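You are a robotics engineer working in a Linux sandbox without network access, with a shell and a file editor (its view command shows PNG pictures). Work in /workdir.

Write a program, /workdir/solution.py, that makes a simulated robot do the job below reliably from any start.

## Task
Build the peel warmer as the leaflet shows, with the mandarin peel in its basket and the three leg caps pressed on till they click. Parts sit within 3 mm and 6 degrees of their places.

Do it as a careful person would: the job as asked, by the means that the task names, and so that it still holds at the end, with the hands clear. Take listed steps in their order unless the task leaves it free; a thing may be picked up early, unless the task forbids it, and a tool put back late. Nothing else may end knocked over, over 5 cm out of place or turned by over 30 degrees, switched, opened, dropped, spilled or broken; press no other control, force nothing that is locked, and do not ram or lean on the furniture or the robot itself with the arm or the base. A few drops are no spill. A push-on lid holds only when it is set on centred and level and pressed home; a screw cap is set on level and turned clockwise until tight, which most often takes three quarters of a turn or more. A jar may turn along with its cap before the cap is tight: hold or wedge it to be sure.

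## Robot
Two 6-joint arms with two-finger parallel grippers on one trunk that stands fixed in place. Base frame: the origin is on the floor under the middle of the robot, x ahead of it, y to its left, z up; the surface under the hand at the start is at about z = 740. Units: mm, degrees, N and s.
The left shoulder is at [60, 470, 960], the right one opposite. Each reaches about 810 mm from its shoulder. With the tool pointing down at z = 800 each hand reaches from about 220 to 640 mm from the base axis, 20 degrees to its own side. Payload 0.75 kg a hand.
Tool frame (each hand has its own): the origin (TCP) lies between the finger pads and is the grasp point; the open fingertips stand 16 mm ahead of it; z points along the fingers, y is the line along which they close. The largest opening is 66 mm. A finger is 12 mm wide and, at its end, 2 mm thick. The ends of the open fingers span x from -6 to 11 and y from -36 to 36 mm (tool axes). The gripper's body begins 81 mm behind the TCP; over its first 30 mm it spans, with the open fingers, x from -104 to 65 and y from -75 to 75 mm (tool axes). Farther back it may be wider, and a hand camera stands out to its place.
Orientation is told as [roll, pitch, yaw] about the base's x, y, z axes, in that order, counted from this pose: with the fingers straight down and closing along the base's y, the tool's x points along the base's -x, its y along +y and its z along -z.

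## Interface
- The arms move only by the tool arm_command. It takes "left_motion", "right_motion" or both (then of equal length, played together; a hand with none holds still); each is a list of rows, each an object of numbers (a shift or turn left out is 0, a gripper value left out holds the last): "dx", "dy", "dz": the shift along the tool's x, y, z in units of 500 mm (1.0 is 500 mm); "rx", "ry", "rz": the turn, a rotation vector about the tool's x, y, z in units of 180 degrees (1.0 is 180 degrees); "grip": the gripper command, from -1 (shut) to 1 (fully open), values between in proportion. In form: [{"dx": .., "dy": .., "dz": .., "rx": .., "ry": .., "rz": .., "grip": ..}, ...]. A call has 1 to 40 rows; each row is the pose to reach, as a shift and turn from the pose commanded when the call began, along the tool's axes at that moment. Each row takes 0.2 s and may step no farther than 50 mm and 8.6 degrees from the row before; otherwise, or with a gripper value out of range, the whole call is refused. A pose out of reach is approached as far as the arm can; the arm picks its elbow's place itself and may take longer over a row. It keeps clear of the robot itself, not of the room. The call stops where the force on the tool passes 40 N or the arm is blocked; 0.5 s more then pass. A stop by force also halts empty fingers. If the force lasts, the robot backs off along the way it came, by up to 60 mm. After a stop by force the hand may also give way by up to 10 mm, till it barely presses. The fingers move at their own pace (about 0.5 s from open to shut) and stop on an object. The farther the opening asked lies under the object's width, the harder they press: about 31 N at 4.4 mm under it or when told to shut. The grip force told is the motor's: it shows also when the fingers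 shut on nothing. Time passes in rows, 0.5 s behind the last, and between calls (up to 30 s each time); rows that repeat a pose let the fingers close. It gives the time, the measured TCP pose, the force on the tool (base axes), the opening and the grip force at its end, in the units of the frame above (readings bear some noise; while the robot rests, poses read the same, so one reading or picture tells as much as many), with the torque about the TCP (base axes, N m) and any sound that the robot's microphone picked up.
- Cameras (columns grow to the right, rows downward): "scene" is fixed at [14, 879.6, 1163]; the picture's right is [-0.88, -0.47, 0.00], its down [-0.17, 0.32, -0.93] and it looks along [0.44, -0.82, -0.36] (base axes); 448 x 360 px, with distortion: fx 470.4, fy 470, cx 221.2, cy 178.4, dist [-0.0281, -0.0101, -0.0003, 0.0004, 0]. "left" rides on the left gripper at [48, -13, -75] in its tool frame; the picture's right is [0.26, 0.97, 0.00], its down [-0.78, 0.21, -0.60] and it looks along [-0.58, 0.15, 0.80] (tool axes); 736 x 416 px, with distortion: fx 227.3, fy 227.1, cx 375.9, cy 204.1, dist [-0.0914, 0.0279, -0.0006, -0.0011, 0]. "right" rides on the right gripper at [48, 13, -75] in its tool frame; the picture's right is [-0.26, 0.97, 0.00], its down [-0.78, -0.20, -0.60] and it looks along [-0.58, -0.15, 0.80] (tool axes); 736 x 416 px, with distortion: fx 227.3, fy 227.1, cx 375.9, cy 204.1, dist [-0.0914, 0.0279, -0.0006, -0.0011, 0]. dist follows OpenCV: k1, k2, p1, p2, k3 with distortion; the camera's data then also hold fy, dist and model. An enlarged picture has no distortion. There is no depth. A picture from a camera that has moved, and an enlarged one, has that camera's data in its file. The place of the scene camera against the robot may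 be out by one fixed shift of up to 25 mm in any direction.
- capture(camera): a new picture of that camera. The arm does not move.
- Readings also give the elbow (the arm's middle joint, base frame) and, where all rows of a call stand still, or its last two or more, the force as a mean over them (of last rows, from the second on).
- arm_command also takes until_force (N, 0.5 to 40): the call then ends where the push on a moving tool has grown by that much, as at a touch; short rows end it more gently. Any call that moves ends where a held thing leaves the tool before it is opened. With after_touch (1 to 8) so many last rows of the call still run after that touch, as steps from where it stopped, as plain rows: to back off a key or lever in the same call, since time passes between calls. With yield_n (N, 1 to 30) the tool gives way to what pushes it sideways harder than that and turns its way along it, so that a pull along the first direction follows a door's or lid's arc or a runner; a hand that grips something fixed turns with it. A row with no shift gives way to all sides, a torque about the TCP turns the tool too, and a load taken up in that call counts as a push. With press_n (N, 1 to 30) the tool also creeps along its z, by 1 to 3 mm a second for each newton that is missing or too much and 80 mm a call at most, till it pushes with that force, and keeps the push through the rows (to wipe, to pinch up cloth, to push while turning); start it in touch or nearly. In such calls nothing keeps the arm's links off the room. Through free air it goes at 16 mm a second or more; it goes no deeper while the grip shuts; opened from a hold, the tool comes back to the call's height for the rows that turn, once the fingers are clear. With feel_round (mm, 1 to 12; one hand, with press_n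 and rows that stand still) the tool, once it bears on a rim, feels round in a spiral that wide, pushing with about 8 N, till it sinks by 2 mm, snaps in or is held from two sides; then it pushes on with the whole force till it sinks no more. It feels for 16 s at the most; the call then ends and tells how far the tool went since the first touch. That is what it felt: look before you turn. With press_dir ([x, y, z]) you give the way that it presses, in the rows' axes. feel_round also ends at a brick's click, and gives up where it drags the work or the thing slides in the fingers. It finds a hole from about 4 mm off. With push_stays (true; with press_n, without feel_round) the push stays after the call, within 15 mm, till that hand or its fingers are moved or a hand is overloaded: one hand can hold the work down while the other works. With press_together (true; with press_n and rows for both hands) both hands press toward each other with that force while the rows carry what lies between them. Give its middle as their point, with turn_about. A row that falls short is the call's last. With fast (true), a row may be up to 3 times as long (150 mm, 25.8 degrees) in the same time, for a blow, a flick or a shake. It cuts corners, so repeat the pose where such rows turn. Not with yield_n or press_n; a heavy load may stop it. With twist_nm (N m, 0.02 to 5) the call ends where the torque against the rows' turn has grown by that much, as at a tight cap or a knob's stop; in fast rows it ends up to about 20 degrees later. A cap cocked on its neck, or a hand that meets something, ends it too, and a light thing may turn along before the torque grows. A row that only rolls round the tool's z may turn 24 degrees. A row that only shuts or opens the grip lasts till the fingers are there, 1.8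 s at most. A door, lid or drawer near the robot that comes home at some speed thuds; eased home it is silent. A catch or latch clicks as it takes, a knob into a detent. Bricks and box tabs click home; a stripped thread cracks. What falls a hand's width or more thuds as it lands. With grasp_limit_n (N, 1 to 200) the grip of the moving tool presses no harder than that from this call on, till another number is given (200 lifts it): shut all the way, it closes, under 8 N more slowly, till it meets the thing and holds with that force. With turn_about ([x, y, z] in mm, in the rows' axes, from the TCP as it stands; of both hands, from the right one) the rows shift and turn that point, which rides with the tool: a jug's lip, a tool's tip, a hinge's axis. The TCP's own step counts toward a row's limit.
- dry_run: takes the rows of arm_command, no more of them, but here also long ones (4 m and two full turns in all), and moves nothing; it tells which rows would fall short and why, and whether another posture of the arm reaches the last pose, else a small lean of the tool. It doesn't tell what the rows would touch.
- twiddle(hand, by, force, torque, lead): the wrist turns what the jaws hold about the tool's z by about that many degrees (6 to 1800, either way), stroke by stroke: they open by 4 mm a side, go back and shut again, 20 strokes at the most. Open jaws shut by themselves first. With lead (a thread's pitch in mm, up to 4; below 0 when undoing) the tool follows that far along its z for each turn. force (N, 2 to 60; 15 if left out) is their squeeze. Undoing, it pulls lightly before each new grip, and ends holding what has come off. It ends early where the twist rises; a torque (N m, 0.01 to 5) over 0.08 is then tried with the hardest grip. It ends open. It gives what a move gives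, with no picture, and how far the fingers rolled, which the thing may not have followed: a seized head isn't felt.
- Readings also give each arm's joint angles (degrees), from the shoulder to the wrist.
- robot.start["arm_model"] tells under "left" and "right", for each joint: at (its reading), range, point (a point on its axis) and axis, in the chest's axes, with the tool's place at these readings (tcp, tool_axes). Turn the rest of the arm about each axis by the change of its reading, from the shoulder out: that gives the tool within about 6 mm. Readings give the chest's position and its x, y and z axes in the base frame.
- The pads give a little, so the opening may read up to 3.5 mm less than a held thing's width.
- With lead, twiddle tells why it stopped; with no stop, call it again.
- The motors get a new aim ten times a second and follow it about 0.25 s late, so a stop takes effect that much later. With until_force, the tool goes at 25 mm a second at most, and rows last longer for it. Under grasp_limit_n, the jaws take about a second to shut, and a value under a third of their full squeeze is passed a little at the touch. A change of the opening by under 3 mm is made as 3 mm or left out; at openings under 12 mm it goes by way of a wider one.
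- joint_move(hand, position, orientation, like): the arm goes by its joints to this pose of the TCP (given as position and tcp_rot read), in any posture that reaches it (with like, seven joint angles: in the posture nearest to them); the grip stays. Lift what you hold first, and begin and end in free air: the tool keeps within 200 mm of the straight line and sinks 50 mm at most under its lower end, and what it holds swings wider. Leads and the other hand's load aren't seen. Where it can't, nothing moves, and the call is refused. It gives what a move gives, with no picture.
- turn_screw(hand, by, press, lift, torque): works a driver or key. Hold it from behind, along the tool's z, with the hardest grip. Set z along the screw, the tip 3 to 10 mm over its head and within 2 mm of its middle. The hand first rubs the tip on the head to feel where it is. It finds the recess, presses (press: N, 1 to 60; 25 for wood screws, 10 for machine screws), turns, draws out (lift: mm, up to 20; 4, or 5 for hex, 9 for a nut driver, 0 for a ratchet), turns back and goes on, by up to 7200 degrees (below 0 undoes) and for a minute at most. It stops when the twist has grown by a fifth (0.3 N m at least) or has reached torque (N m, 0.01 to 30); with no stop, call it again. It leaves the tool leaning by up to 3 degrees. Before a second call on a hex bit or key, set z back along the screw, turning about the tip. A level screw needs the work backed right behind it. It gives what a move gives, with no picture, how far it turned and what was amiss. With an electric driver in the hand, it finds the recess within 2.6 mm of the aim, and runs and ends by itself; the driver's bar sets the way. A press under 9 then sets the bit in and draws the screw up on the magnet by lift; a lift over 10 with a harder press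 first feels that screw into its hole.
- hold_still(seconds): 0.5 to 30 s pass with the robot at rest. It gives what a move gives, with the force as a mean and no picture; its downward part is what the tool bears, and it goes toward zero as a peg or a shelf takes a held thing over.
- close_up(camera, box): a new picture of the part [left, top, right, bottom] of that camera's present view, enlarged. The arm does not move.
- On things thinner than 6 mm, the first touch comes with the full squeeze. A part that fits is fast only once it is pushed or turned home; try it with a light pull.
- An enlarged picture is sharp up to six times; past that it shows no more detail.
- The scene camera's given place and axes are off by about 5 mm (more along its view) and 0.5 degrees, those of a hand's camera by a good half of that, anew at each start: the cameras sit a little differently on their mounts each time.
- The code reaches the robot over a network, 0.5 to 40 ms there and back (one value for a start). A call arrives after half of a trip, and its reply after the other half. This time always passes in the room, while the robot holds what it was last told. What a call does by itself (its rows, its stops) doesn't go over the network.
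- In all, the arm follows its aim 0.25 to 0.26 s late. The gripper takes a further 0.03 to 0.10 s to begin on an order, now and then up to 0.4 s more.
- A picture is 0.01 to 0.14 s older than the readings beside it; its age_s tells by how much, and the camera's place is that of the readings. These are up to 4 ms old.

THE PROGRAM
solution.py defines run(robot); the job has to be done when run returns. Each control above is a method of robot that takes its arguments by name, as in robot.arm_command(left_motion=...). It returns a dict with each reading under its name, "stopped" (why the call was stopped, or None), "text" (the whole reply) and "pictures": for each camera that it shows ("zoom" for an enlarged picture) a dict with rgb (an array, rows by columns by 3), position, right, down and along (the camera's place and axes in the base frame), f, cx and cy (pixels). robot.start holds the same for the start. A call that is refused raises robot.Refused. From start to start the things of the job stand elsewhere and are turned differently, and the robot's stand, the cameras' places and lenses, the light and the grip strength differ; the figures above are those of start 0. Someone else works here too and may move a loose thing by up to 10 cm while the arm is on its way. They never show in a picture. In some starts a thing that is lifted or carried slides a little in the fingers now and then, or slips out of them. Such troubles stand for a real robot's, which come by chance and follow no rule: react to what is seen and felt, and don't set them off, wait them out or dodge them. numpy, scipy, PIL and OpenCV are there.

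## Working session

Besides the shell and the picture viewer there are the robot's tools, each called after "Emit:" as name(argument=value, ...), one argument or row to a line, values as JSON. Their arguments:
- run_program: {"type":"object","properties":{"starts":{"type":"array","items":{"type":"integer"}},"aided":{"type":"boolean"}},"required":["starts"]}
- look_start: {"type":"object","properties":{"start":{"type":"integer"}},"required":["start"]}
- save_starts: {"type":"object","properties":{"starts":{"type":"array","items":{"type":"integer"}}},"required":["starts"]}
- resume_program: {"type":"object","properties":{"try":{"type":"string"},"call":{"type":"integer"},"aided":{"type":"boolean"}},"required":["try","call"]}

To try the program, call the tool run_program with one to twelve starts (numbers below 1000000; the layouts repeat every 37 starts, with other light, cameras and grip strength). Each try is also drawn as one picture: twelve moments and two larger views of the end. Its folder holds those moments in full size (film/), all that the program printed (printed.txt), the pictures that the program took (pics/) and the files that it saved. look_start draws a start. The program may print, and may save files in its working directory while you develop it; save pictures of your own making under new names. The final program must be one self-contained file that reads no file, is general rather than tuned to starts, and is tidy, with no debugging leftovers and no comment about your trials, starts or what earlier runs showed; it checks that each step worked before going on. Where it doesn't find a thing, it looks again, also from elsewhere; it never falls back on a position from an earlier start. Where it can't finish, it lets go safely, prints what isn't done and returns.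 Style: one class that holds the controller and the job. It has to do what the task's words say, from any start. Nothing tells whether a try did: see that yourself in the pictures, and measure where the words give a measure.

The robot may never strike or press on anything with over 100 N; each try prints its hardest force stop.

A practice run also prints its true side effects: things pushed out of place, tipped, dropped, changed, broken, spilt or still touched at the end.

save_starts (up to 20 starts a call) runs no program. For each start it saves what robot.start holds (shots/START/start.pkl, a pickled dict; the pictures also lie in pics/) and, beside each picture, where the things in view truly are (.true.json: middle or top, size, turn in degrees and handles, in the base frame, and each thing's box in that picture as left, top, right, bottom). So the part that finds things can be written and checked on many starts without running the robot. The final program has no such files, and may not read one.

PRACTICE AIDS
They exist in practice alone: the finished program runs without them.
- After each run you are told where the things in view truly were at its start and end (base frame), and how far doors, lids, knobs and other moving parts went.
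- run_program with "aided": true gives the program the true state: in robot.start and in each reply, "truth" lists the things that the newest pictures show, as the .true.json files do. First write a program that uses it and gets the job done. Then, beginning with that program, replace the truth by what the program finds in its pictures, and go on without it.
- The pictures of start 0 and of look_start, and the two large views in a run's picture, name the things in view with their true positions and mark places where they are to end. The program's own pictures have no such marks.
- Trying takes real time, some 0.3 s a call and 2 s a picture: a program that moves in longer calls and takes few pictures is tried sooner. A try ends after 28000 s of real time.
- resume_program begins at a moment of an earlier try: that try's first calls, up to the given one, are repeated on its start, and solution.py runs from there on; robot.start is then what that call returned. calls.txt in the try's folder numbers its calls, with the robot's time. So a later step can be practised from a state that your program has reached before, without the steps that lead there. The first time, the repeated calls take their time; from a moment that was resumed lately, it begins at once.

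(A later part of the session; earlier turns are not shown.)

Emit:
run_program(
  starts=[59,60,61,63,64,65,66,67,68,69,70,71],
  aided=false,
)

```text
start 59: the program ran to its end; ended at 990 s after 906 calls; force stops 0; side effects: none; picture: runs/048_start59/film.png
truly, at the start (base frame, mm): peel warmer base middle [476.0, 3.0, 755.0], turned -90.0 degrees; tealight holder middle [327.0, 430.0, 754.0], turned -78.0 degrees; tealight middle [294.0, 180.0, 755.0], turned -55.0 degrees; glass chimney middle [343.0, 336.0, 774.0], turned -90.0 degrees; brass leg middle [423.0, 166.0, 807.0], turned -90.0 degrees; brass leg middle [488.0, 166.0, 807.0], turned -90.0 degrees; brass leg middle [553.0, 166.0, 807.0], turned -90.0 degrees; pot ring middle [498.0, 326.0, 759.0], turned -90.0 degrees; copper pot middle [510.0, -158.0, 776.0], turned -90.0 degrees; steeping basket middle [616.0, -326.0, 764.0], turned -37.0 degrees; mandarin peel middle [359.0, -402.0, 758.0], turned 21.0 degrees; copper lid middle [407.0, -230.0, 764.0], turned -90.0 degrees; leg cap middle [436.0, -357.0, 757.0], turned 83.0 degrees; leg cap middle [354.0, -99.0, 757.0], turned 41.0 degrees; leg cap middle [291.0, -250.0, 757.0], turned -123.0 degrees; peel warmer parts board middle [435.0, -250.0, 744.0], turned -90.0 degrees
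truly, at the end (base frame, mm): peel warmer base middle [476.0, 3.0, 755.0], turned -90.0 degrees; tealight holder middle [475.0, 3.0, 758.0], turned -29.0 degrees; tealight middle [476.0, 2.0, 767.0], turned 70.0 degrees; glass chimney middle [476.0, 3.0, 778.0], turned 166.0 degrees; brass leg middle [538.0, 3.0, 811.0], turned 165.0 degrees; brass leg middle [445.0, -51.0, 811.0], turned 164.0 degrees; brass leg middle [445.0, 56.0, 811.0], turned -100.0 degrees; pot ring middle [470.0, -6.0, 856.0], turned 150.0 degrees; copper pot middle [475.0, 2.0, 850.0], turned -114.0 degrees; steeping basket middle [476.0, 2.0, 866.0], turned -28.0 degrees; copper lid middle [476.0, 2.0, 897.0], turned -162.0 degrees; leg cap middle [445.0, -51.0, 869.0], turned 81.0 degrees; leg cap middle [445.0, 56.0, 869.0], turned 40.0 degrees; leg cap middle [537.0, 2.0, 869.0], turned 131.0 degrees; peel warmer parts board middle [443.0, 281.0, 753.0], turned -90.0 degrees; peel warmer parts board middle [435.0, -250.0, 744.0], turned -90.0 degrees
The peel warmer is built.

start 60: the program ran to its end; ended at 1068 s after 955 calls; force stops 0; side effects: none; picture: runs/048_start60/film.png
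truly, at the start (base frame, mm): peel warmer base middle [588.0, -37.0, 755.0], turned -97.0 degrees; tealight holder middle [452.0, 110.0, 754.0], turned -72.0 degrees; tealight middle [396.0, 208.0, 756.0], turned -20.0 degrees; glass chimney middle [404.0, 323.0, 774.0], turned -117.0 degrees; brass leg middle [515.0, 115.0, 807.0], turned -90.0 degrees; brass leg middle [580.0, 115.0, 807.0], turned -90.0 degrees; brass leg middle [645.0, 115.0, 807.0], turned -90.0 degrees; pot ring middle [589.0, 275.0, 759.0], turned -90.0 degrees; copper pot middle [610.0, -208.0, 776.0], turned -90.0 degrees; steeping basket middle [611.0, -315.0, 772.0], turned 0.0 degrees; mandarin peel middle [528.0, -186.0, 758.0], turned -88.0 degrees; copper lid middle [383.0, -256.0, 763.0], turned -8.0 degrees; leg cap middle [510.0, -368.0, 757.0], turned 117.0 degrees; leg cap middle [410.0, -128.0, 749.0], turned 4.0 degrees; leg cap middle [467.0, -454.0, 757.0], turned -99.0 degrees; peel warmer parts board middle [535.0, -300.0, 744.0], turned -90.0 degrees
truly, at the end (base frame, mm): peel warmer base middle [588.0, -37.0, 755.0], turned -97.0 degrees; tealight holder middle [587.0, -36.0, 758.0], turned -107.0 degrees; tealight middle [586.0, -37.0, 767.0], turned -111.0 degrees; glass chimney middle [588.0, -37.0, 778.0], turned -51.0 degrees; brass leg middle [650.0, -44.0, 811.0], turned -105.0 degrees; brass leg middle [551.0, -87.0, 812.0], turned -155.0 degrees; brass leg middle [563.0, 20.0, 811.0], turned -95.0 degrees; pot ring middle [582.0, -44.0, 856.0], turned 143.0 degrees; copper pot middle [588.0, -37.0, 850.0], turned -24.0 degrees; steeping basket middle [588.0, -36.0, 867.0], turned 102.0 degrees; mandarin peel middle [588.0, -43.0, 855.0], turned -151.0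 degrees; copper lid middle [587.0, -37.0, 898.0], turned -102.0 degrees; leg cap middle [551.0, -87.0, 869.0], turned 115.0 degrees; leg cap middle [650.0, -44.0, 869.0], turned 41.0 degrees; leg cap middle [563.0, 20.0, 869.0], turned -151.0 degrees; peel warmer parts board middle [535.0, -300.0, 744.0], turned -90.0 degrees
leg cap: it is not where it was
The peel warmer is built.

start 61: the program ran to its end; ended at 405 s after 265 calls; force stops 0; side effects: none; picture: runs/048_start61/film.png
truly, at the start (base frame, mm): peel warmer base middle [471.0, 60.0, 755.0], turned -96.0 degrees; tealight holder middle [304.0, 177.0, 754.0], turned -143.0 degrees; tealight middle [356.0, 303.0, 756.0], turned -15.0 degrees; glass chimney middle [306.0, 438.0, 774.0], turned -82.0 degrees; brass leg middle [415.0, 215.0, 807.0], turned -90.0 degrees; brass leg middle [480.0, 215.0, 807.0], turned -90.0 degrees; brass leg middle [545.0, 215.0, 807.0], turned -90.0 degrees; pot ring middle [489.0, 375.0, 759.0], turned -90.0 degrees; copper pot middle [512.0, -111.0, 776.0], turned -89.0 degrees; steeping basket middle [533.0, -317.0, 772.0], turned 28.0 degrees; mandarin peel middle [321.0, -130.0, 758.0], turned -48.0 degrees; copper lid middle [410.0, -184.0, 764.0], turned -89.0 degrees; leg cap middle [348.0, -323.0, 757.0], turned -64.0 degrees; leg cap middle [423.0, -73.0, 757.0], turned 52.0 degrees; leg cap middle [335.0, -62.0, 757.0], turned 135.0 degrees; peel warmer parts board middle [435.0, 330.0, 753.0], turned -90.0 degrees
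truly, at the end (base frame, mm): peel warmer base middle [471.0, 60.0, 755.0], turned -96.0 degrees; tealight holder middle [471.0, 59.0, 758.0], turned -53.0 degrees; tealight middle [471.0, 59.0, 767.0], turned 99.0 degrees; glass chimney middle [310.0, 425.0, 774.0], turned -78.0 degrees; brass leg middle [415.0, 215.0, 807.0], turned -90.0 degrees; brass leg middle [480.0, 215.0, 807.0], turned -90.0 degrees; brass leg middle [545.0, 215.0, 807.0], turned -90.0 degrees; pot ring middle [489.0, 375.0, 759.0], turned -90.0 degrees; copper pot middle [512.0, -111.0, 776.0], turned -89.0 degrees; steeping basket middle [533.0, -317.0, 772.0], turned 28.0 degrees; mandarin peel middle [321.0, -130.0, 758.0], turned -48.0 degrees; copper lid middle [410.0, -184.0, 764.0], turned -89.0 degrees; leg cap middle [348.0, -323.0, 757.0], turned -64.0 degrees; leg cap middle [423.0, -73.0, 757.0], turned 52.0 degrees; leg cap middle [335.0, -62.0, 757.0], turned 135.0 degrees; peel warmer parts board middle [435.0, 330.0, 753.0], turned -90.0 degrees
glass chimney: stopped in row 5 (left hand): the held thing left the tool; the commanded pose is now the measured one
glass chimney: there is no way to take it
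glass chimney: there is no way to take it
glass chimney: there is no way to take it
glass chimney: there is no way to take it
glass chimney: there is no way to take it
glass chimney: there is no way to take it
glass chimney: there is no way to take it
glass chimney: there is no way to take it
glass chimney: there is no way to take it
glass chimney: there is no way to take it
glass chimney: there is no way to take it
Giving up: the glass chimney could not be fitted
Not fitted: glass chimney, leg, leg, leg, pot ring, leg cap, leg cap, leg cap, copper pot, steeping basket, mandarin peel, copper lid

start 63: the program ran to its end; ended at 1009 s after 894 calls; force stops 0; side effects: none; picture: runs/048_start63/film.png
truly, at the start (base frame, mm): peel warmer base middle [466.0, 64.0, 755.0], turned 96.0 degrees; tealight holder middle [330.0, 429.0, 752.0], turned -170.0 degrees; tealight middle [434.0, 285.0, 756.0], turned -88.0 degrees; glass chimney middle [329.0, 296.0, 772.0], turned 139.0 degrees; brass leg middle [465.0, 215.0, 807.0], turned -90.0 degrees; brass leg middle [530.0, 215.0, 807.0], turned -90.0 degrees; brass leg middle [595.0, 215.0, 807.0], turned -90.0 degrees; pot ring middle [539.0, 375.0, 759.0], turned -90.0 degrees; copper pot middle [577.0, -159.0, 776.0], turned -93.0 degrees; steeping basket middle [617.0, -339.0, 772.0], turned 11.0 degrees; mandarin peel middle [497.0, -364.0, 758.0], turned 55.0 degrees; copper lid middle [351.0, -338.0, 764.0], turned 146.0 degrees; leg cap middle [450.0, -260.0, 757.0], turned -24.0 degrees; leg cap middle [440.0, -327.0, 757.0], turned 180.0 degrees; leg cap middle [455.0, -144.0, 757.0], turned 57.0 degrees; peel warmer parts board middle [481.0, -217.0, 744.0], turned -93.0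 degrees
truly, at the end (base frame, mm): peel warmer base middle [466.0, 64.0, 755.0], turned 96.0 degrees; tealight holder middle [466.0, 64.0, 758.0], turned -71.0 degrees; tealight middle [466.0, 63.0, 767.0], turned 38.0 degrees; glass chimney middle [467.0, 64.0, 778.0], turned -142.0 degrees; brass leg middle [503.0, 14.0, 811.0], turned 157.0 degrees; brass leg middle [491.0, 121.0, 811.0], turned -105.0 degrees; brass leg middle [405.0, 57.0, 811.0], turned -118.0 degrees; pot ring middle [470.0, 72.0, 856.0], turned -23.0 degrees; copper pot middle [467.0, 64.0, 850.0], turned -150.0 degrees; steeping basket middle [467.0, 63.0, 866.0], turned -42.0 degrees; copper lid middle [466.0, 63.0, 897.0], turned 92.0 degrees; leg cap middle [503.0, 14.0, 869.0], turned 78.0 degrees; leg cap middle [491.0, 121.0, 869.0], turned -17.0 degrees; leg cap middle [405.0, 57.0, 869.0], turned 170.0 degrees; peel warmer parts board middle [485.0, 330.0, 753.0], turned -90.0 degrees; peel warmer parts board middle [481.0, -217.0, 744.0], turned -93.0 degrees
The peel warmer is built.

start 64: the program ran to its end; ended at 1035 s after 946 calls; force stops 0; side effects: none; picture: runs/048_start64/film.png
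truly, at the start (base frame, mm): peel warmer base middle [535.0, 15.0, 755.0], turned -90.0 degrees; tealight holder middle [374.0, 115.0, 753.0], turned -103.0 degrees; tealight middle [390.0, 253.0, 756.0], turned -30.0 degrees; glass chimney middle [378.0, 365.0, 774.0], turned -7.0 degrees; brass leg middle [455.0, 162.0, 807.0], turned -88.0 degrees; brass leg middle [520.0, 164.0, 807.0], turned -88.0 degrees; brass leg middle [585.0, 167.0, 807.0], turned -88.0 degrees; pot ring middle [522.0, 325.0, 759.0], turned -88.0 degrees; copper pot middle [562.0, -146.0, 776.0], turned -18.0 degrees; steeping basket middle [584.0, -312.0, 772.0], turned -13.0 degrees; mandarin peel middle [331.0, -311.0, 755.0], turned 101.0 degrees; copper lid middle [420.0, -319.0, 764.0], turned -100.0 degrees; leg cap middle [544.0, -403.0, 757.0], turned 100.0 degrees; leg cap middle [391.0, -104.0, 757.0], turned -45.0 degrees; leg cap middle [457.0, -179.0, 757.0], turned 72.0 degrees; peel warmer parts board middle [470.0, 277.0, 753.0], turned -88.0 degrees
truly, at the end (base frame, mm): peel warmer base middle [535.0, 15.0, 755.0], turned -90.0 degrees; tealight holder middle [535.0, 15.0, 758.0], turned -87.0 degrees; tealight middle [534.0, 15.0, 767.0], turned -102.0 degrees; glass chimney middle [535.0, 14.0, 778.0], turned 41.0 degrees; brass leg middle [597.0, 15.0, 811.0], turned -170.0 degrees; brass leg middle [504.0, -39.0, 811.0], turned -46.0 degrees; brass leg middle [504.0, 69.0, 811.0], turned -110.0 degrees; pot ring middle [545.0, 15.0, 856.0], turned -90.0 degrees; copper pot middle [535.0, 15.0, 850.0], turned 33.0 degrees; steeping basket middle [535.0, 15.0, 866.0], turned 94.0 degrees; copper lid middle [535.0, 15.0, 897.0], turned 9.0 degrees; leg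 cap middle [504.0, -39.0, 869.0], turned 52.0 degrees; leg cap middle [597.0, 15.0, 869.0], turned -56.0 degrees; leg cap middle [504.0, 69.0, 869.0], turned 168.0 degrees; peel warmer parts board middle [470.0, 277.0, 753.0], turned -88.0 degrees; peel warmer parts board middle [485.0, -250.0, 744.0], turned -90.0 degrees
The peel warmer is built.

start 65: the program ran to its end; ended at 1016 s after 920 calls; force stops 0; side effects: none; picture: runs/048_start65/film.png
truly, at the start (base frame, mm): peel warmer base middle [508.0, -24.0, 755.0], turned -90.0 degrees; tealight holder middle [378.0, 153.0, 754.0], turned -148.0 degrees; tealight middle [347.0, 360.0, 756.0], turned -153.0 degrees; glass chimney middle [385.0, 285.0, 774.0], turned -90.0 degrees; brass leg middle [465.0, 115.0, 807.0], turned -90.0 degrees; brass leg middle [530.0, 115.0, 807.0], turned -90.0 degrees; brass leg middle [595.0, 115.0, 807.0], turned -90.0 degrees; pot ring middle [539.0, 275.0, 759.0], turned -90.0 degrees; copper pot middle [562.0, -227.0, 776.0], turned -91.0 degrees; steeping basket middle [675.0, -396.0, 764.0], turned -23.0 degrees; mandarin peel middle [368.0, -375.0, 758.0], turned 54.0 degrees; copper lid middle [507.0, -420.0, 764.0], turned 146.0 degrees; leg cap middle [369.0, -224.0, 757.0], turned 52.0 degrees; leg cap middle [538.0, -316.0, 757.0], turned 31.0 degrees; leg cap middle [443.0, -268.0, 757.0], turned 98.0 degrees; peel warmer parts board middle [485.0, 230.0, 753.0], turned -90.0 degrees
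truly, at the end (base frame, mm): peel warmer base middle [508.0, -24.0, 755.0], turned -90.0 degrees; tealight holder middle [508.0, -23.0, 758.0], turned 120.0 degrees; tealight middle [508.0, -22.0, 767.0], turned -112.0 degrees; glass chimney middle [508.0, -24.0, 778.0], turned 162.0 degrees; brass leg middle [570.0, -24.0, 812.0], turned -89.0 degrees; brass leg middle [477.0, -77.0, 811.0], turned -176.0 degrees; brass leg middle [478.0, 30.0, 811.0], turned -102.0 degrees; pot ring middle [503.0, -32.0, 856.0], turned 149.0 degrees; copper pot middle [507.0, -23.0, 850.0], turned -93.0 degrees; steeping basket middle [507.0, -24.0, 867.0], turned 27.0 degrees; copper lid middle [507.0, -24.0, 898.0], turned -84.0 degrees; leg cap middle [570.0, -24.0, 869.0], turned 125.0 degrees; leg cap middle [477.0, -77.0, 869.0], turned 7.0 degrees; leg cap middle [478.0, 30.0, 869.0], turned -154.0 degrees; peel warmer parts board middle [486.0, -318.0, 744.0], turned -91.0 degrees; peel warmer parts board middle [485.0, 230.0, 753.0], turned -90.0 degrees
The peel warmer is built.

start 66: the program ran to its end; ended at 1101 s after 950 calls; force stops 0; side effects: none; picture: runs/048_start66/film.png
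truly, at the start (base frame, mm): peel warmer base middle [528.0, -87.0, 755.0], turned -84.0 degrees; tealight holder middle [375.0, 185.0, 754.0], turned -176.0 degrees; tealight middle [544.0, 128.0, 756.0], turned 15.0 degrees; glass chimney middle [360.0, 279.0, 774.0], turned -68.0 degrees; brass leg middle [465.0, 78.0, 807.0], turned -91.0 degrees; brass leg middle [530.0, 77.0, 807.0], turned -91.0 degrees; brass leg middle [595.0, 76.0, 807.0], turned -91.0 degrees; pot ring middle [542.0, 237.0, 759.0], turned -91.0 degrees; copper pot middle [576.0, -271.0, 776.0], turned -81.0 degrees; steeping basket middle [591.0, -485.0, 772.0], turned -142.0 degrees; mandarin peel middle [397.0, -488.0, 758.0], turned -123.0 degrees; copper lid middle [396.0, -395.0, 764.0], turned 65.0 degrees; leg cap middle [419.0, -226.0, 757.0], turned 170.0 degrees; leg cap middle [378.0, -176.0, 749.0], turned -7.0 degrees; leg cap middle [512.0, -556.0, 749.0], turned -3.0 degrees; peel warmer parts board middle [487.0, 193.0, 753.0], turned -91.0 degrees
truly, at the end (base frame, mm): peel warmer base middle [528.0, -87.0, 755.0], turned -84.0 degrees; tealight holder middle [528.0, -87.0, 758.0], turned 93.0 degrees; tealight middle [529.0, -87.0, 767.0], turned 15.0 degrees; glass chimney middle [528.0, -87.0, 778.0], turned -3.0 degrees; brass leg middle [590.0, -80.0, 812.0], turned -107.0 degrees; brass leg middle [503.0, -144.0, 812.0], turned -37.0 degrees; brass leg middle [491.0, -37.0, 811.0], turned -98.0 degrees; pot ring middle [525.0, -95.0, 856.0], turned 156.0 degrees; copper pot middle [530.0, -86.0, 850.0], turned -64.0 degrees; steeping basket middle [529.0, -86.0, 867.0], turned -48.0 degrees; copper lid middle [529.0, -86.0, 898.0], turned 0.0 degrees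; leg cap middle [491.0, -37.0, 869.0], turned 103.0 degrees; leg cap middle [590.0, -80.0, 869.0], turned -77.0 degrees; leg cap middle [503.0, -144.0, 869.0], turned 33.0 degrees; peel warmer parts board middle [485.0, -350.0, 744.0], turned -90.0 degrees
tealight: not seated yet
leg cap: not seated yet
The peel warmer is built.

start 67: the program ran to its end; ended at 1214 s after 1106 calls; force stops 0; side effects: none; picture: runs/048_start67/film.png
truly, at the start (base frame, mm): peel warmer base middle [466.0, 72.0, 755.0], turned 0.0 degrees; tealight holder middle [284.0, 239.0, 754.0], turned 142.0 degrees; tealight middle [368.0, 290.0, 756.0], turned -27.0 degrees; glass chimney middle [370.0, 414.0, 774.0], turned -26.0 degrees; brass leg middle [407.0, 232.0, 807.0], turned -91.0 degrees; brass leg middle [472.0, 230.0, 807.0], turned -91.0 degrees; brass leg middle [537.0, 229.0, 807.0], turned -91.0 degrees; pot ring middle [485.0, 390.0, 759.0], turned -91.0 degrees; copper pot middle [522.0, -88.0, 776.0], turned -4.0 degrees; steeping basket middle [547.0, -297.0, 772.0], turned -104.0 degrees; mandarin peel middle [400.0, -270.0, 758.0], turned -3.0 degrees; copper lid middle [412.0, -166.0, 764.0], turned -91.0 degrees; leg cap middle [251.0, -200.0, 749.0], turned 106.0 degrees; leg cap middle [375.0, -102.0, 757.0], turned -167.0 degrees; leg cap middle [310.0, -335.0, 757.0], turned 107.0 degrees; peel warmer parts board middle [430.0, 346.0, 753.0], turned -91.0 degrees
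truly, at the end (base frame, mm): peel warmer base middle [466.0, 72.0, 755.0], turned 0.0 degrees; tealight holder middle [466.0, 72.0, 758.0], turned -104.0 degrees; tealight middle [467.0, 72.0, 767.0], turned 39.0 degrees; glass chimney middle [465.0, 73.0, 778.0], turned -128.0 degrees; brass leg middle [520.0, 41.0, 811.0], turned 171.0 degrees; brass leg middle [412.0, 41.0, 811.0], turned -106.0 degrees; brass leg middle [466.0, 134.0, 811.0], turned -111.0 degrees; pot ring middle [458.0, 67.0, 856.0], turned 120.0 degrees; copper pot middle [467.0, 73.0, 850.0], turned -58.0 degrees; steeping basket middle [467.0, 72.0, 866.0], turned -1.0 degrees; copper lid middle [467.0, 73.0, 897.0], turned 12.0 degrees; leg cap middle [466.0, 134.0, 869.0], turned 156.0 degrees; leg cap middle [412.0, 41.0, 869.0], turned -56.0 degrees; leg cap middle [520.0, 41.0, 869.0], turned 29.0 degrees; peel warmer parts board middle [430.0, 346.0, 753.0], turned -91.0 degrees; peel warmer parts board middle [440.0, -187.0, 744.0], turned -91.0 degrees
leg cap: it is not where it was
The peel warmer is built.

start 68: the program ran to its end; ended at 1000 s after 883 calls; force stops 0; side effects: none; picture: runs/048_start68/film.png
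truly, at the start (base frame, mm): peel warmer base middle [492.0, 11.0, 755.0], turned -88.0 degrees; tealight holder middle [296.0, 209.0, 754.0], turned -12.0 degrees; tealight middle [394.0, 441.0, 756.0], turned 56.0 degrees; glass chimney middle [304.0, 324.0, 774.0], turned -173.0 degrees; brass leg middle [399.0, 181.0, 807.0], turned -95.0 degrees; brass leg middle [464.0, 176.0, 807.0], turned -95.0 degrees; brass leg middle [529.0, 171.0, 807.0], turned -95.0 degrees; pot ring middle [487.0, 335.0, 759.0], turned -95.0 degrees; copper pot middle [510.0, -158.0, 776.0], turned -90.0 degrees; steeping basket middle [562.0, -321.0, 772.0], turned -156.0 degrees; mandarin peel middle [455.0, -383.0, 758.0], turned 8.0 degrees; copper lid middle [407.0, -230.0, 764.0], turned -90.0 degrees; leg cap middle [294.0, -111.0, 757.0], turned 20.0 degrees; leg cap middle [343.0, -285.0, 757.0], turned -98.0 degrees; leg cap middle [329.0, -144.0, 757.0], turned 1.0 degrees; peel warmer parts board middle [429.0, 294.0, 753.0], turned -95.0 degrees
truly, at the end (base frame, mm): peel warmer base middle [492.0, 11.0, 755.0], turned -88.0 degrees; tealight holder middle [492.0, 11.0, 758.0], turned 59.0 degrees; tealight middle [492.0, 10.0, 767.0], turned 107.0 degrees; glass chimney middle [491.0, 12.0, 778.0], turned -112.0 degrees; brass leg middle [554.0, 14.0, 811.0], turned -178.0 degrees; brass leg middle [462.0, -44.0, 812.0], turned 160.0 degrees; brass leg middle [459.0, 64.0, 811.0], turned -104.0 degrees; pot ring middle [487.0, 3.0, 856.0], turned 152.0 degrees; copper pot middle [491.0, 10.0, 850.0], turned -114.0 degrees; steeping basket middle [491.0, 11.0, 867.0], turned -45.0 degrees; copper lid middle [492.0, 12.0, 898.0], turned -160.0 degrees; leg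 cap middle [554.0, 14.0, 869.0], turned 118.0 degrees; leg cap middle [462.0, -44.0, 869.0], turned -168.0 degrees; leg cap middle [459.0, 64.0, 869.0], turned 38.0 degrees; peel warmer parts board middle [428.0, 295.0, 753.0], turned -95.0 degrees; peel warmer parts board middle [435.0, -250.0, 744.0], turned -90.0 degrees
The peel warmer is built.

start 69: the program ran to its end; ended at 950 s after 833 calls; force stops 0; side effects: none; picture: runs/048_start69/film.png
truly, at the start (base frame, mm): peel warmer base middle [427.0, 60.0, 755.0], turned -178.0 degrees; tealight holder middle [427.0, 257.0, 754.0], turned 98.0 degrees; tealight middle [286.0, 253.0, 754.0], turned -179.0 degrees; glass chimney middle [280.0, 411.0, 772.0], turned 145.0 degrees; brass leg middle [420.0, 207.0, 807.0], turned -90.0 degrees; brass leg middle [485.0, 207.0, 807.0], turned -90.0 degrees; brass leg middle [550.0, 208.0, 807.0], turned -90.0 degrees; pot ring middle [493.0, 367.0, 759.0], turned -90.0 degrees; copper pot middle [517.0, -118.0, 776.0], turned -91.0 degrees; steeping basket middle [584.0, -262.0, 772.0], turned 165.0 degrees; mandarin peel middle [307.0, -151.0, 758.0], turned 154.0 degrees; copper lid middle [439.0, -318.0, 764.0], turned 100.0 degrees; leg cap middle [405.0, -138.0, 757.0], turned 118.0 degrees; leg cap middle [366.0, -358.0, 757.0], turned 18.0 degrees; leg cap middle [308.0, -254.0, 757.0], turned -45.0 degrees; peel warmer parts board middle [441.0, -209.0, 744.0], turned -91.0 degrees
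truly, at the end (base frame, mm): peel warmer base middle [427.0, 60.0, 755.0], turned -178.0 degrees; tealight holder middle [427.0, 60.0, 758.0], turned 142.0 degrees; tealight middle [429.0, 60.0, 767.0], turned -38.0 degrees; glass chimney middle [426.0, 60.0, 778.0], turned -98.0 degrees; brass leg middle [429.0, -2.0, 811.0], turned -105.0 degrees; brass leg middle [479.0, 93.0, 812.0], turned -93.0 degrees; brass leg middle [372.0, 89.0, 811.0], turned -104.0 degrees; pot ring middle [427.0, 51.0, 856.0], turned -178.0 degrees; copper pot middle [427.0, 60.0, 850.0], turned -96.0 degrees; steeping basket middle [427.0, 60.0, 867.0], turned -81.0 degrees; copper lid middle [427.0, 60.0, 898.0], turned -136.0 degrees; leg cap middle [429.0, -2.0, 869.0], turned -126.0 degrees; leg cap middle [372.0, 89.0, 869.0], turned 130.0 degrees; leg cap middle [480.0, 93.0, 869.0], turned -111.0 degrees; peel warmer parts board middle [439.0, 322.0, 753.0], turned -90.0 degrees; peel warmer parts board middle [442.0, -209.0, 744.0], turned -91.0 degrees
The peel warmer is built.

start 70: the program ran to its end; ended at 1005 s after 894 calls; force stops 0; side effects: none; picture: runs/048_start70/film.png
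truly, at the start (base frame, mm): peel warmer base middle [478.0, -34.0, 755.0], turned -98.0 degrees; tealight holder middle [384.0, 370.0, 754.0], turned 169.0 degrees; tealight middle [360.0, 140.0, 756.0], turned -2.0 degrees; glass chimney middle [300.0, 369.0, 774.0], turned -23.0 degrees; brass leg middle [412.0, 128.0, 807.0], turned -91.0 degrees; brass leg middle [477.0, 127.0, 807.0], turned -91.0 degrees; brass leg middle [542.0, 126.0, 807.0], turned -91.0 degrees; pot ring middle [488.0, 287.0, 759.0], turned -91.0 degrees; copper pot middle [538.0, -208.0, 776.0], turned 88.0 degrees; steeping basket middle [553.0, -412.0, 772.0], turned -104.0 degrees; mandarin peel middle [321.0, -288.0, 758.0], turned 153.0 degrees; copper lid middle [294.0, -468.0, 763.0], turned -110.0 degrees; leg cap middle [420.0, -171.0, 757.0], turned -1.0 degrees; leg cap middle [319.0, -147.0, 757.0], turned -99.0 degrees; leg cap middle [379.0, -305.0, 757.0], turned -167.0 degrees; peel warmer parts board middle [433.0, 242.0, 753.0], turned -91.0 degrees
truly, at the end (base frame, mm): peel warmer base middle [478.0, -34.0, 755.0], turned -98.0 degrees; tealight holder middle [478.0, -33.0, 758.0], turned -130.0 degrees; tealight middle [477.0, -33.0, 767.0], turned -71.0 degrees; glass chimney middle [478.0, -34.0, 778.0], turned 28.0 degrees; brass leg middle [539.0, -43.0, 811.0], turned -75.0 degrees; brass leg middle [439.0, -82.0, 812.0], turned 152.0 degrees; brass leg middle [455.0, 24.0, 811.0], turned -101.0 degrees; pot ring middle [473.0, -41.0, 856.0], turned 142.0 degrees; copper pot middle [478.0, -34.0, 850.0], turned 93.0 degrees; steeping basket middle [478.0, -33.0, 866.0], turned -91.0 degrees; copper lid middle [478.0, -34.0, 897.0], turned 58.0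 degrees; leg cap middle [439.0, -82.0, 869.0], turned 12.0 degrees; leg cap middle [539.0, -43.0, 869.0], turned 140.0 degrees; leg cap middle [455.0, 24.0, 869.0], turned 124.0 degrees; peel warmer parts board middle [435.0, -300.0, 744.0], turned -90.0 degrees; peel warmer parts board middle [434.0, 242.0, 753.0], turned -91.0 degrees
The peel warmer is built.

start 71: the program ran to its end; ended at 990 s after 900 calls; force stops 0; side effects: none; picture: runs/048_start71/film.png
truly, at the start (base frame, mm): peel warmer base middle [552.0, -28.0, 755.0], turned -92.0 degrees; tealight holder middle [367.0, 212.0, 754.0], turned 35.0 degrees; tealight middle [548.0, 233.0, 756.0], turned 68.0 degrees; glass chimney middle [388.0, 393.0, 774.0], turned -171.0 degrees; brass leg middle [470.0, 181.0, 807.0], turned -88.0 degrees; brass leg middle [535.0, 184.0, 807.0], turned -88.0 degrees; brass leg middle [600.0, 186.0, 807.0], turned -88.0 degrees; pot ring middle [538.0, 344.0, 759.0], turned -88.0 degrees; copper pot middle [565.0, -192.0, 776.0], turned -90.0 degrees; steeping basket middle [602.0, -399.0, 772.0], turned 72.0 degrees; mandarin peel middle [336.0, -372.0, 755.0], turned -1.0 degrees; copper lid middle [443.0, -307.0, 764.0], turned -42.0 degrees; leg cap middle [353.0, -310.0, 757.0], turned -167.0 degrees; leg cap middle [442.0, -204.0, 757.0], turned -127.0 degrees; peel warmer parts board middle [490.0, -284.0, 744.0], turned -90.0 degrees; peel warmer leaflet middle [750.0, -35.0, 873.0], turned -90.0 degrees
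truly, at the end (base frame, mm): peel warmer base middle [552.0, -28.0, 755.0], turned -92.0 degrees; tealight holder middle [551.0, -28.0, 758.0], turned 80.0 degrees; tealight middle [551.0, -29.0, 767.0], turned 112.0 degrees; glass chimney middle [551.0, -28.0, 778.0], turned -136.0 degrees; brass leg middle [614.0, -30.0, 812.0], turned 163.0 degrees; brass leg middle [519.0, -81.0, 811.0], turned 167.0 degrees; brass leg middle [522.0, 26.0, 811.0], turned -102.0 degrees; pot ring middle [547.0, -36.0, 856.0], turned 148.0 degrees; copper pot middle [552.0, -27.0, 850.0], turned -116.0 degrees; steeping basket middle [553.0, -27.0, 867.0], turned 35.0 degrees; copper lid middle [553.0, -26.0, 898.0], turned -102.0 degrees; leg cap middle [614.0, -30.0, 869.0], turned -49.0 degrees; leg cap middle [522.0, 26.0, 869.0], turned -32.0 degrees; leg cap middle [519.0, -81.0, 869.0], turned -23.0 degrees; peel warmer parts board middle [486.0, 296.0, 753.0], turned -88.0 degrees; peel warmer parts board middle [490.0, -284.0, 744.0], turned -90.0 degrees
The peel warmer is built.
```

```bash
cd /workdir && cp solution.py scratch/solution_048.py && cp -r src scratch/src_048 && ls runs/048_start61 runs/048_start61/pics | head -150 && cat runs/048_start61/calls.txt | tail -80 | cut -c1-220
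```

```text
runs/048_start61:
calls.txt
film
film.png
pics
printed.txt
solution.py

runs/048_start61/pics:
000_left.json
000_left.png
000_right.json
000_right.png
000_scene.json
000_scene.png
008_zoom.json
008_zoom.png
015_zoom.json
015_zoom.png
020_left.json
020_left.png
021_zoom.json
021_zoom.png
023_zoom.json
023_zoom.png
026_zoom.json
026_zoom.png
028_zoom.json
028_zoom.png
031_zoom.json
031_zoom.png
033_zoom.json
033_zoom.png
036_zoom.json
036_zoom.png
040_right.json
040_right.png
041_zoom.json
041_zoom.png
044_zoom.json
044_zoom.png
047_zoom.json
047_zoom.png
049_zoom.json
049_zoom.png
052_zoom.json
052_zoom.png
054_zoom.json
054_zoom.png
057_zoom.json
057_zoom.png
061_left.json
061_left.png
062_zoom.json
062_zoom.png
063_zoom.json
063_zoom.png
064_zoom.json
064_zoom.png
065_zoom.json
065_zoom.png
066_zoom.json
066_zoom.png
067_zoom.json
067_zoom.png
068_zoom.json
068_zoom.png
069_zoom.json
069_zoom.png
071_zoom.json
071_zoom.png
072_zoom.json
072_zoom.png
073_zoom.json
073_zoom.png
074_zoom.json
074_zoom.png
075_zoom.json
075_zoom.png
076_zoom.json
076_zoom.png
077_zoom.json
077_zoom.png
078_zoom.json
078_zoom.png
079_zoom.json
079_zoom.png
083_right.json
083_right.png
084_zoom.json
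084_zoom.png
085_zoom.json
085_zoom.png
086_zoom.json
086_zoom.png
087_zoom.json
087_zoom.png
088_zoom.json
088_zoom.png
089_zoom.json
089_zoom.png
091_zoom.json
091_zoom.png
092_zoom.json
092_zoom.png
093_zoom.json
093_zoom.png
097_left.json
097_left.png
098_zoom.json
098_zoom.png
099_zoom.json
099_zoom.png
100_zoom.json
100_zoom.png
101_zoom.json
101_zoom.png
102_zoom.json
102_zoom.png
103_zoom.json
103_zoom.png
107_right.json
107_right.png
108_zoom.json
108_zoom.png
112_left.json
112_left.png
113_zoom.json
113_zoom.png
114_zoom.json
114_zoom.png
115_zoom.json
115_zoom.png
117_left.json
117_left.png
118_zoom.json
118_zoom.png
122_zoom.json
122_zoom.png
124_zoom.json
124_zoom.png
132_zoom.json
132_zoom.png
135_zoom.json
135_zoom.png
136_zoom.json
136_zoom.png
138_zoom.json
138_zoom.png
139_zoom.json
186 244.8 s close_up
187 245.0 s close_up
188 245.1 s close_up
189 249.4 s arm_command
190 251.2 s arm_command
191 251.2 s capture
192 251.4 s close_up
193 254.9 s arm_command
194 258.5 s arm_command
195 258.6 s close_up
196 260.6 s arm_command
197 260.6 s close_up
198 261.9 s arm_command
199 263.0 s arm_command
200 264.0 s arm_command
201 264.9 s arm_command
202 265.9 s arm_command
203 266.8 s arm_command
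204 267.8 s arm_command
205 268.7 s arm_command
206 269.7 s arm_command
207 272.4 s arm_command
208 274.4 s arm_command
209 274.4 s close_up
210 277.0 s arm_command
211 277.8 s joint_move
212 280.6 s arm_command
213 280.6 s close_up
214 280.8 s close_up
215 281.0 s close_up
216 285.4 s arm_command
217 285.5 s capture
218 285.7 s close_up
219 290.8 s arm_command
220 290.8 s capture
221 291.0 s close_up
222 298.3 s joint_move
223 302.4 s arm_command
224 302.4 s capture
225 302.6 s close_up
226 309.9 s joint_move
227 312.5 s arm_command
228 312.6 s capture
229 312.7 s close_up
230 319.8 s joint_move
231 321.4 s arm_command
232 321.5 s capture
233 321.6 s close_up
234 328.4 s joint_move
235 331.7 s arm_command
236 331.7 s capture
237 331.9 s close_up
238 339.1 s joint_move
239 343.8 s arm_command
240 345.5 s arm_command
241 345.6 s capture
242 345.7 s close_up
243 352.7 s joint_move
244 356.4 s arm_command
245 356.4 s capture
246 356.6 s close_up
247 363.3 s joint_move
248 366.2 s arm_command
249 366.2 s capture
250 366.4 s close_up
251 373.3 s joint_move
252 377.4 s arm_command
253 377.4 s capture
254 377.6 s close_up
255 384.5 s joint_move
256 387.2 s arm_command
257 387.2 s capture
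258 387.4 s close_up
259 394.2 s joint_move
260 395.8 s arm_command
261 395.8 s capture
262 396.0 s close_up
263 402.9 s joint_move
264 403.6 s joint_move
265 405.0 s arm_command
```

View /workdir/runs/048_start61/film.png

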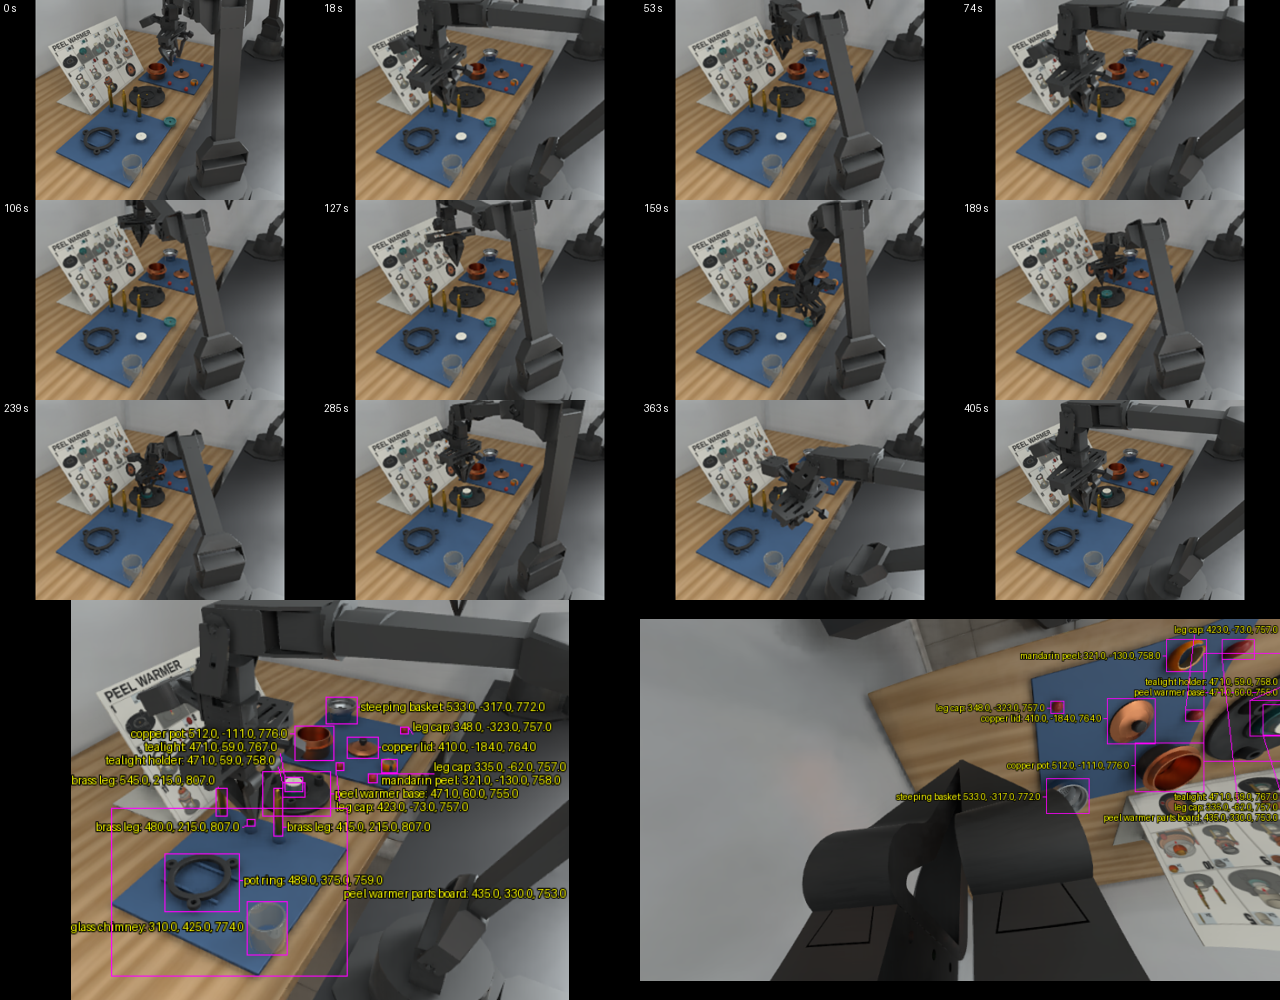

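```bash
cd /workdir && cat src/f_plan.py
```

```text
    # ---- Paths

    def ground_at(self, points):
        """The ground's height over the table, less the dip that the last inspected part has shown."""
        cells = np.round((points[:, :2] - GRID[0, 0, :2]) / CELL).astype(int)
        return self.relief[tuple(np.clip(cells, 0, np.array(self.relief.shape) - 1).T)] - self.dip

    def gaps(self, tool, opening, held=None, skip=(), floor=-np.inf):
        """The distances, up to 30 mm, from the hand and what it holds to the robot's platform, the table's ends,
        the ground or a floor above it, the leaflet and each thing."""
        points = np.concatenate([*both_fingers(FINGER, opening), BODY])
        if held is not None:
            points = np.r_[points, np.c_[apply(held.grip, held.solid.hull), np.zeros(len(held.solid.hull))]]
        points, margins = apply(tool, points[:, :3]), points[:, 3]
        height = points[:, 2] - self.table
        inboard = np.minimum(points[:, 1] - self.span[0], self.span[1] - points[:, 1])
        off_platform = (points - self.arms["left"].shoulder - PLATFORM_EDGE)[:, ::2].max(axis=1)
        off_ground = height - np.maximum(self.ground_at(points), floor)
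        gaps = [(gap - margins).min() for gap in (off_platform, inboard, off_ground)]
        if self.leaflet is not None:
            foot, right, left = self.leaflet
            beside = np.maximum(right - points[:, 1], points[:, 1] - left)
            gaps.append((np.maximum(foot + 0.55 * height - points[:, 0], beside) - margins).min())
        for thing in self.things:
            if thing is held or any(thing is other for other in skip):
                continue
            local, solid = apply(inverse(thing.frame), points), thing.solid
            rough = np.max([np.hypot(*local[:, :2].T) - solid.radius, local[:, 2] - solid.height, -local[:, 2]], 0)
            near = rough - margins < 30
            if near.any():
                gaps.append((distance_to(solid, thing.frame, points[near]) - margins[near]).min())
        return np.minimum(gaps, 30)

    def clearance(self, arm, tool, floor=-np.inf):
        return self.gaps(tool, max(arm.opening, arm.width), arm.held, floor=floor).min()

    def effort(self, arm, tool, opening, rise=0.0, skip=(), leeway=0.0):
        """How awkward and how crowded it is to bring the open fingers to a pose and away again."""
        postures = [joints_for(arm, way) for way in (tool, backed(tool, 60), shifted(tool, rise * EZ))]
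        cost = max(strain(q) for q in postures)
        if cost > 10 + 2 * leeway or np.abs(postures[0] - postures[1]).max() > 0.9:
            return np.inf
        gaps = self.gaps(tool, opening, skip=skip) + leeway
        on_the_way = (self.gaps(backed(tool, distance), opening, skip=skip).min() for distance in (12, 30, 55))
        if gaps.min() < 0.3 or any(gap + leeway < 1 for gap in on_the_way):
            return np.inf
        return cost + (8 / (gaps + 1) - 0.25).sum()

    def raised(self, arm, q, height):
        """The posture with the tool at least this high, drawn in toward the shoulder as far as that needs."""
        tool = tool_at(arm, q)
        if tool[2, 3] >= height:
            return q
        tool[2, 3] = height
        inward = unit((arm.shoulder - tool[:3, 3] + 200 * tool[:3, 2]) * [1, 1, 0])
        for distance in range(0, 200, 10):
            lifted = joints_for(arm, shifted(tool, distance * inward))
            if lifted[2] > min(q[2], np.radians(25)):
                break
        return np.clip(lifted, JOINT_LOW, JOINT_HIGH)

    def route(self, arm, goal):
        """Joint waypoints to a posture: up, across and down, as low as leaves room. While a part is missing,
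        the way passes over its height."""
        def least(a, b):
            count = int(np.abs(b - a).max() / np.radians(3)) + 2
            return min(self.clearance(arm, tool_at(arm, a + (b - a) * k / count), floor) for k in range(1, count))

        floor = max((BOARD + thing.solid.height for thing in self.parts if thing.frame is None), default=-np.inf)
        lowest = max(0, floor + 40 + (arm.held.solid.height if arm.held else 0))
        wanted, best = min(8, *(self.clearance(arm, tool_at(arm, q)) for q in (arm.q, goal))) + 12, (-np.inf, None)
        for height in (lowest, *range(max(60, int(lowest) + 30), 380, 30)):
            up, over = (self.raised(arm, q, self.table + height) for q in (arm.q, goal))
            if height > lowest and up is arm.q and over is goal:
                continue
            gap = least(up, over)
            path = [q for q in (up, over) if q is not arm.q and q is not goal] + [goal]
            if gap >= wanted:
                return path
            best = max(best, (gap, path), key=lambda option: option[0])
        return best[1]

    def travel(self, arm, tool, rest=3):
        for other in self.arms.values():
            if other is not arm:
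                self.park(other)
        self.drive(arm, self.route(arm, joints_for(arm, tool)), 30 if arm.held else 45, rest)

    def slide(self, arm, tool, pace=15.0, rest=1):
        """Move the fingers along a straight line to a pose."""
        start = tool_at(arm, arm.q)
        twist = twist_to(start, tool)
        count = int(np.linalg.norm(twist[:3]) / 20) + 1
        self.drive(arm, [joints_for(arm, nudged(start, twist * k / count)) for k in range(1, count + 1)], pace, rest)

    def park(self, arm):
        if not arm.parked:
            rest = pose([arm.shoulder[0] + 230, arm.shoulder[1], self.table + 300], TOOL_DOWN)
            self.drive(arm, self.route(arm, joints_for(arm, rest)), rest=0)
            arm.parked = True

    def viewpoints(self, arm, point, distances, turns=range(-90, 91, 15), leans=range(-10, 51, 10), spins=(0,)):
        """Reachable poses from which the hand's camera sees a point clear of the fingers."""
        ray = arm.eye[:3, :3] @ unit([0, -0.5, 1])
        for distance, yaw, lean, spin in product(distances, turns, leans, spins):
            rotation = leaning(bearing(arm, point) + yaw, lean) @ about_z(spin)
            tool = pose(point - rotation @ (distance * ray + arm.eye[:3, 3]), rotation)
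            q = joints_for(arm, tool)
            if strain(q) < 8:
                yield Record(tool=tool, q=q, sight=rotation @ ray, distance=distance, strain=strain(q))

    def go_look(self, arm, options, cost):
        """Go to the viewpoint of least cost that leaves the hand enough room."""
        for option in sorted(options, key=cost):
            if self.clearance(arm, option.tool) >= 28:
                return self.travel(arm, option.tool)
        raise RuntimeError("no place to look from")

    def arm_for(self, point):
        return min(self.arms.values(), key=lambda arm: np.linalg.norm(arm.shoulder - point))
```

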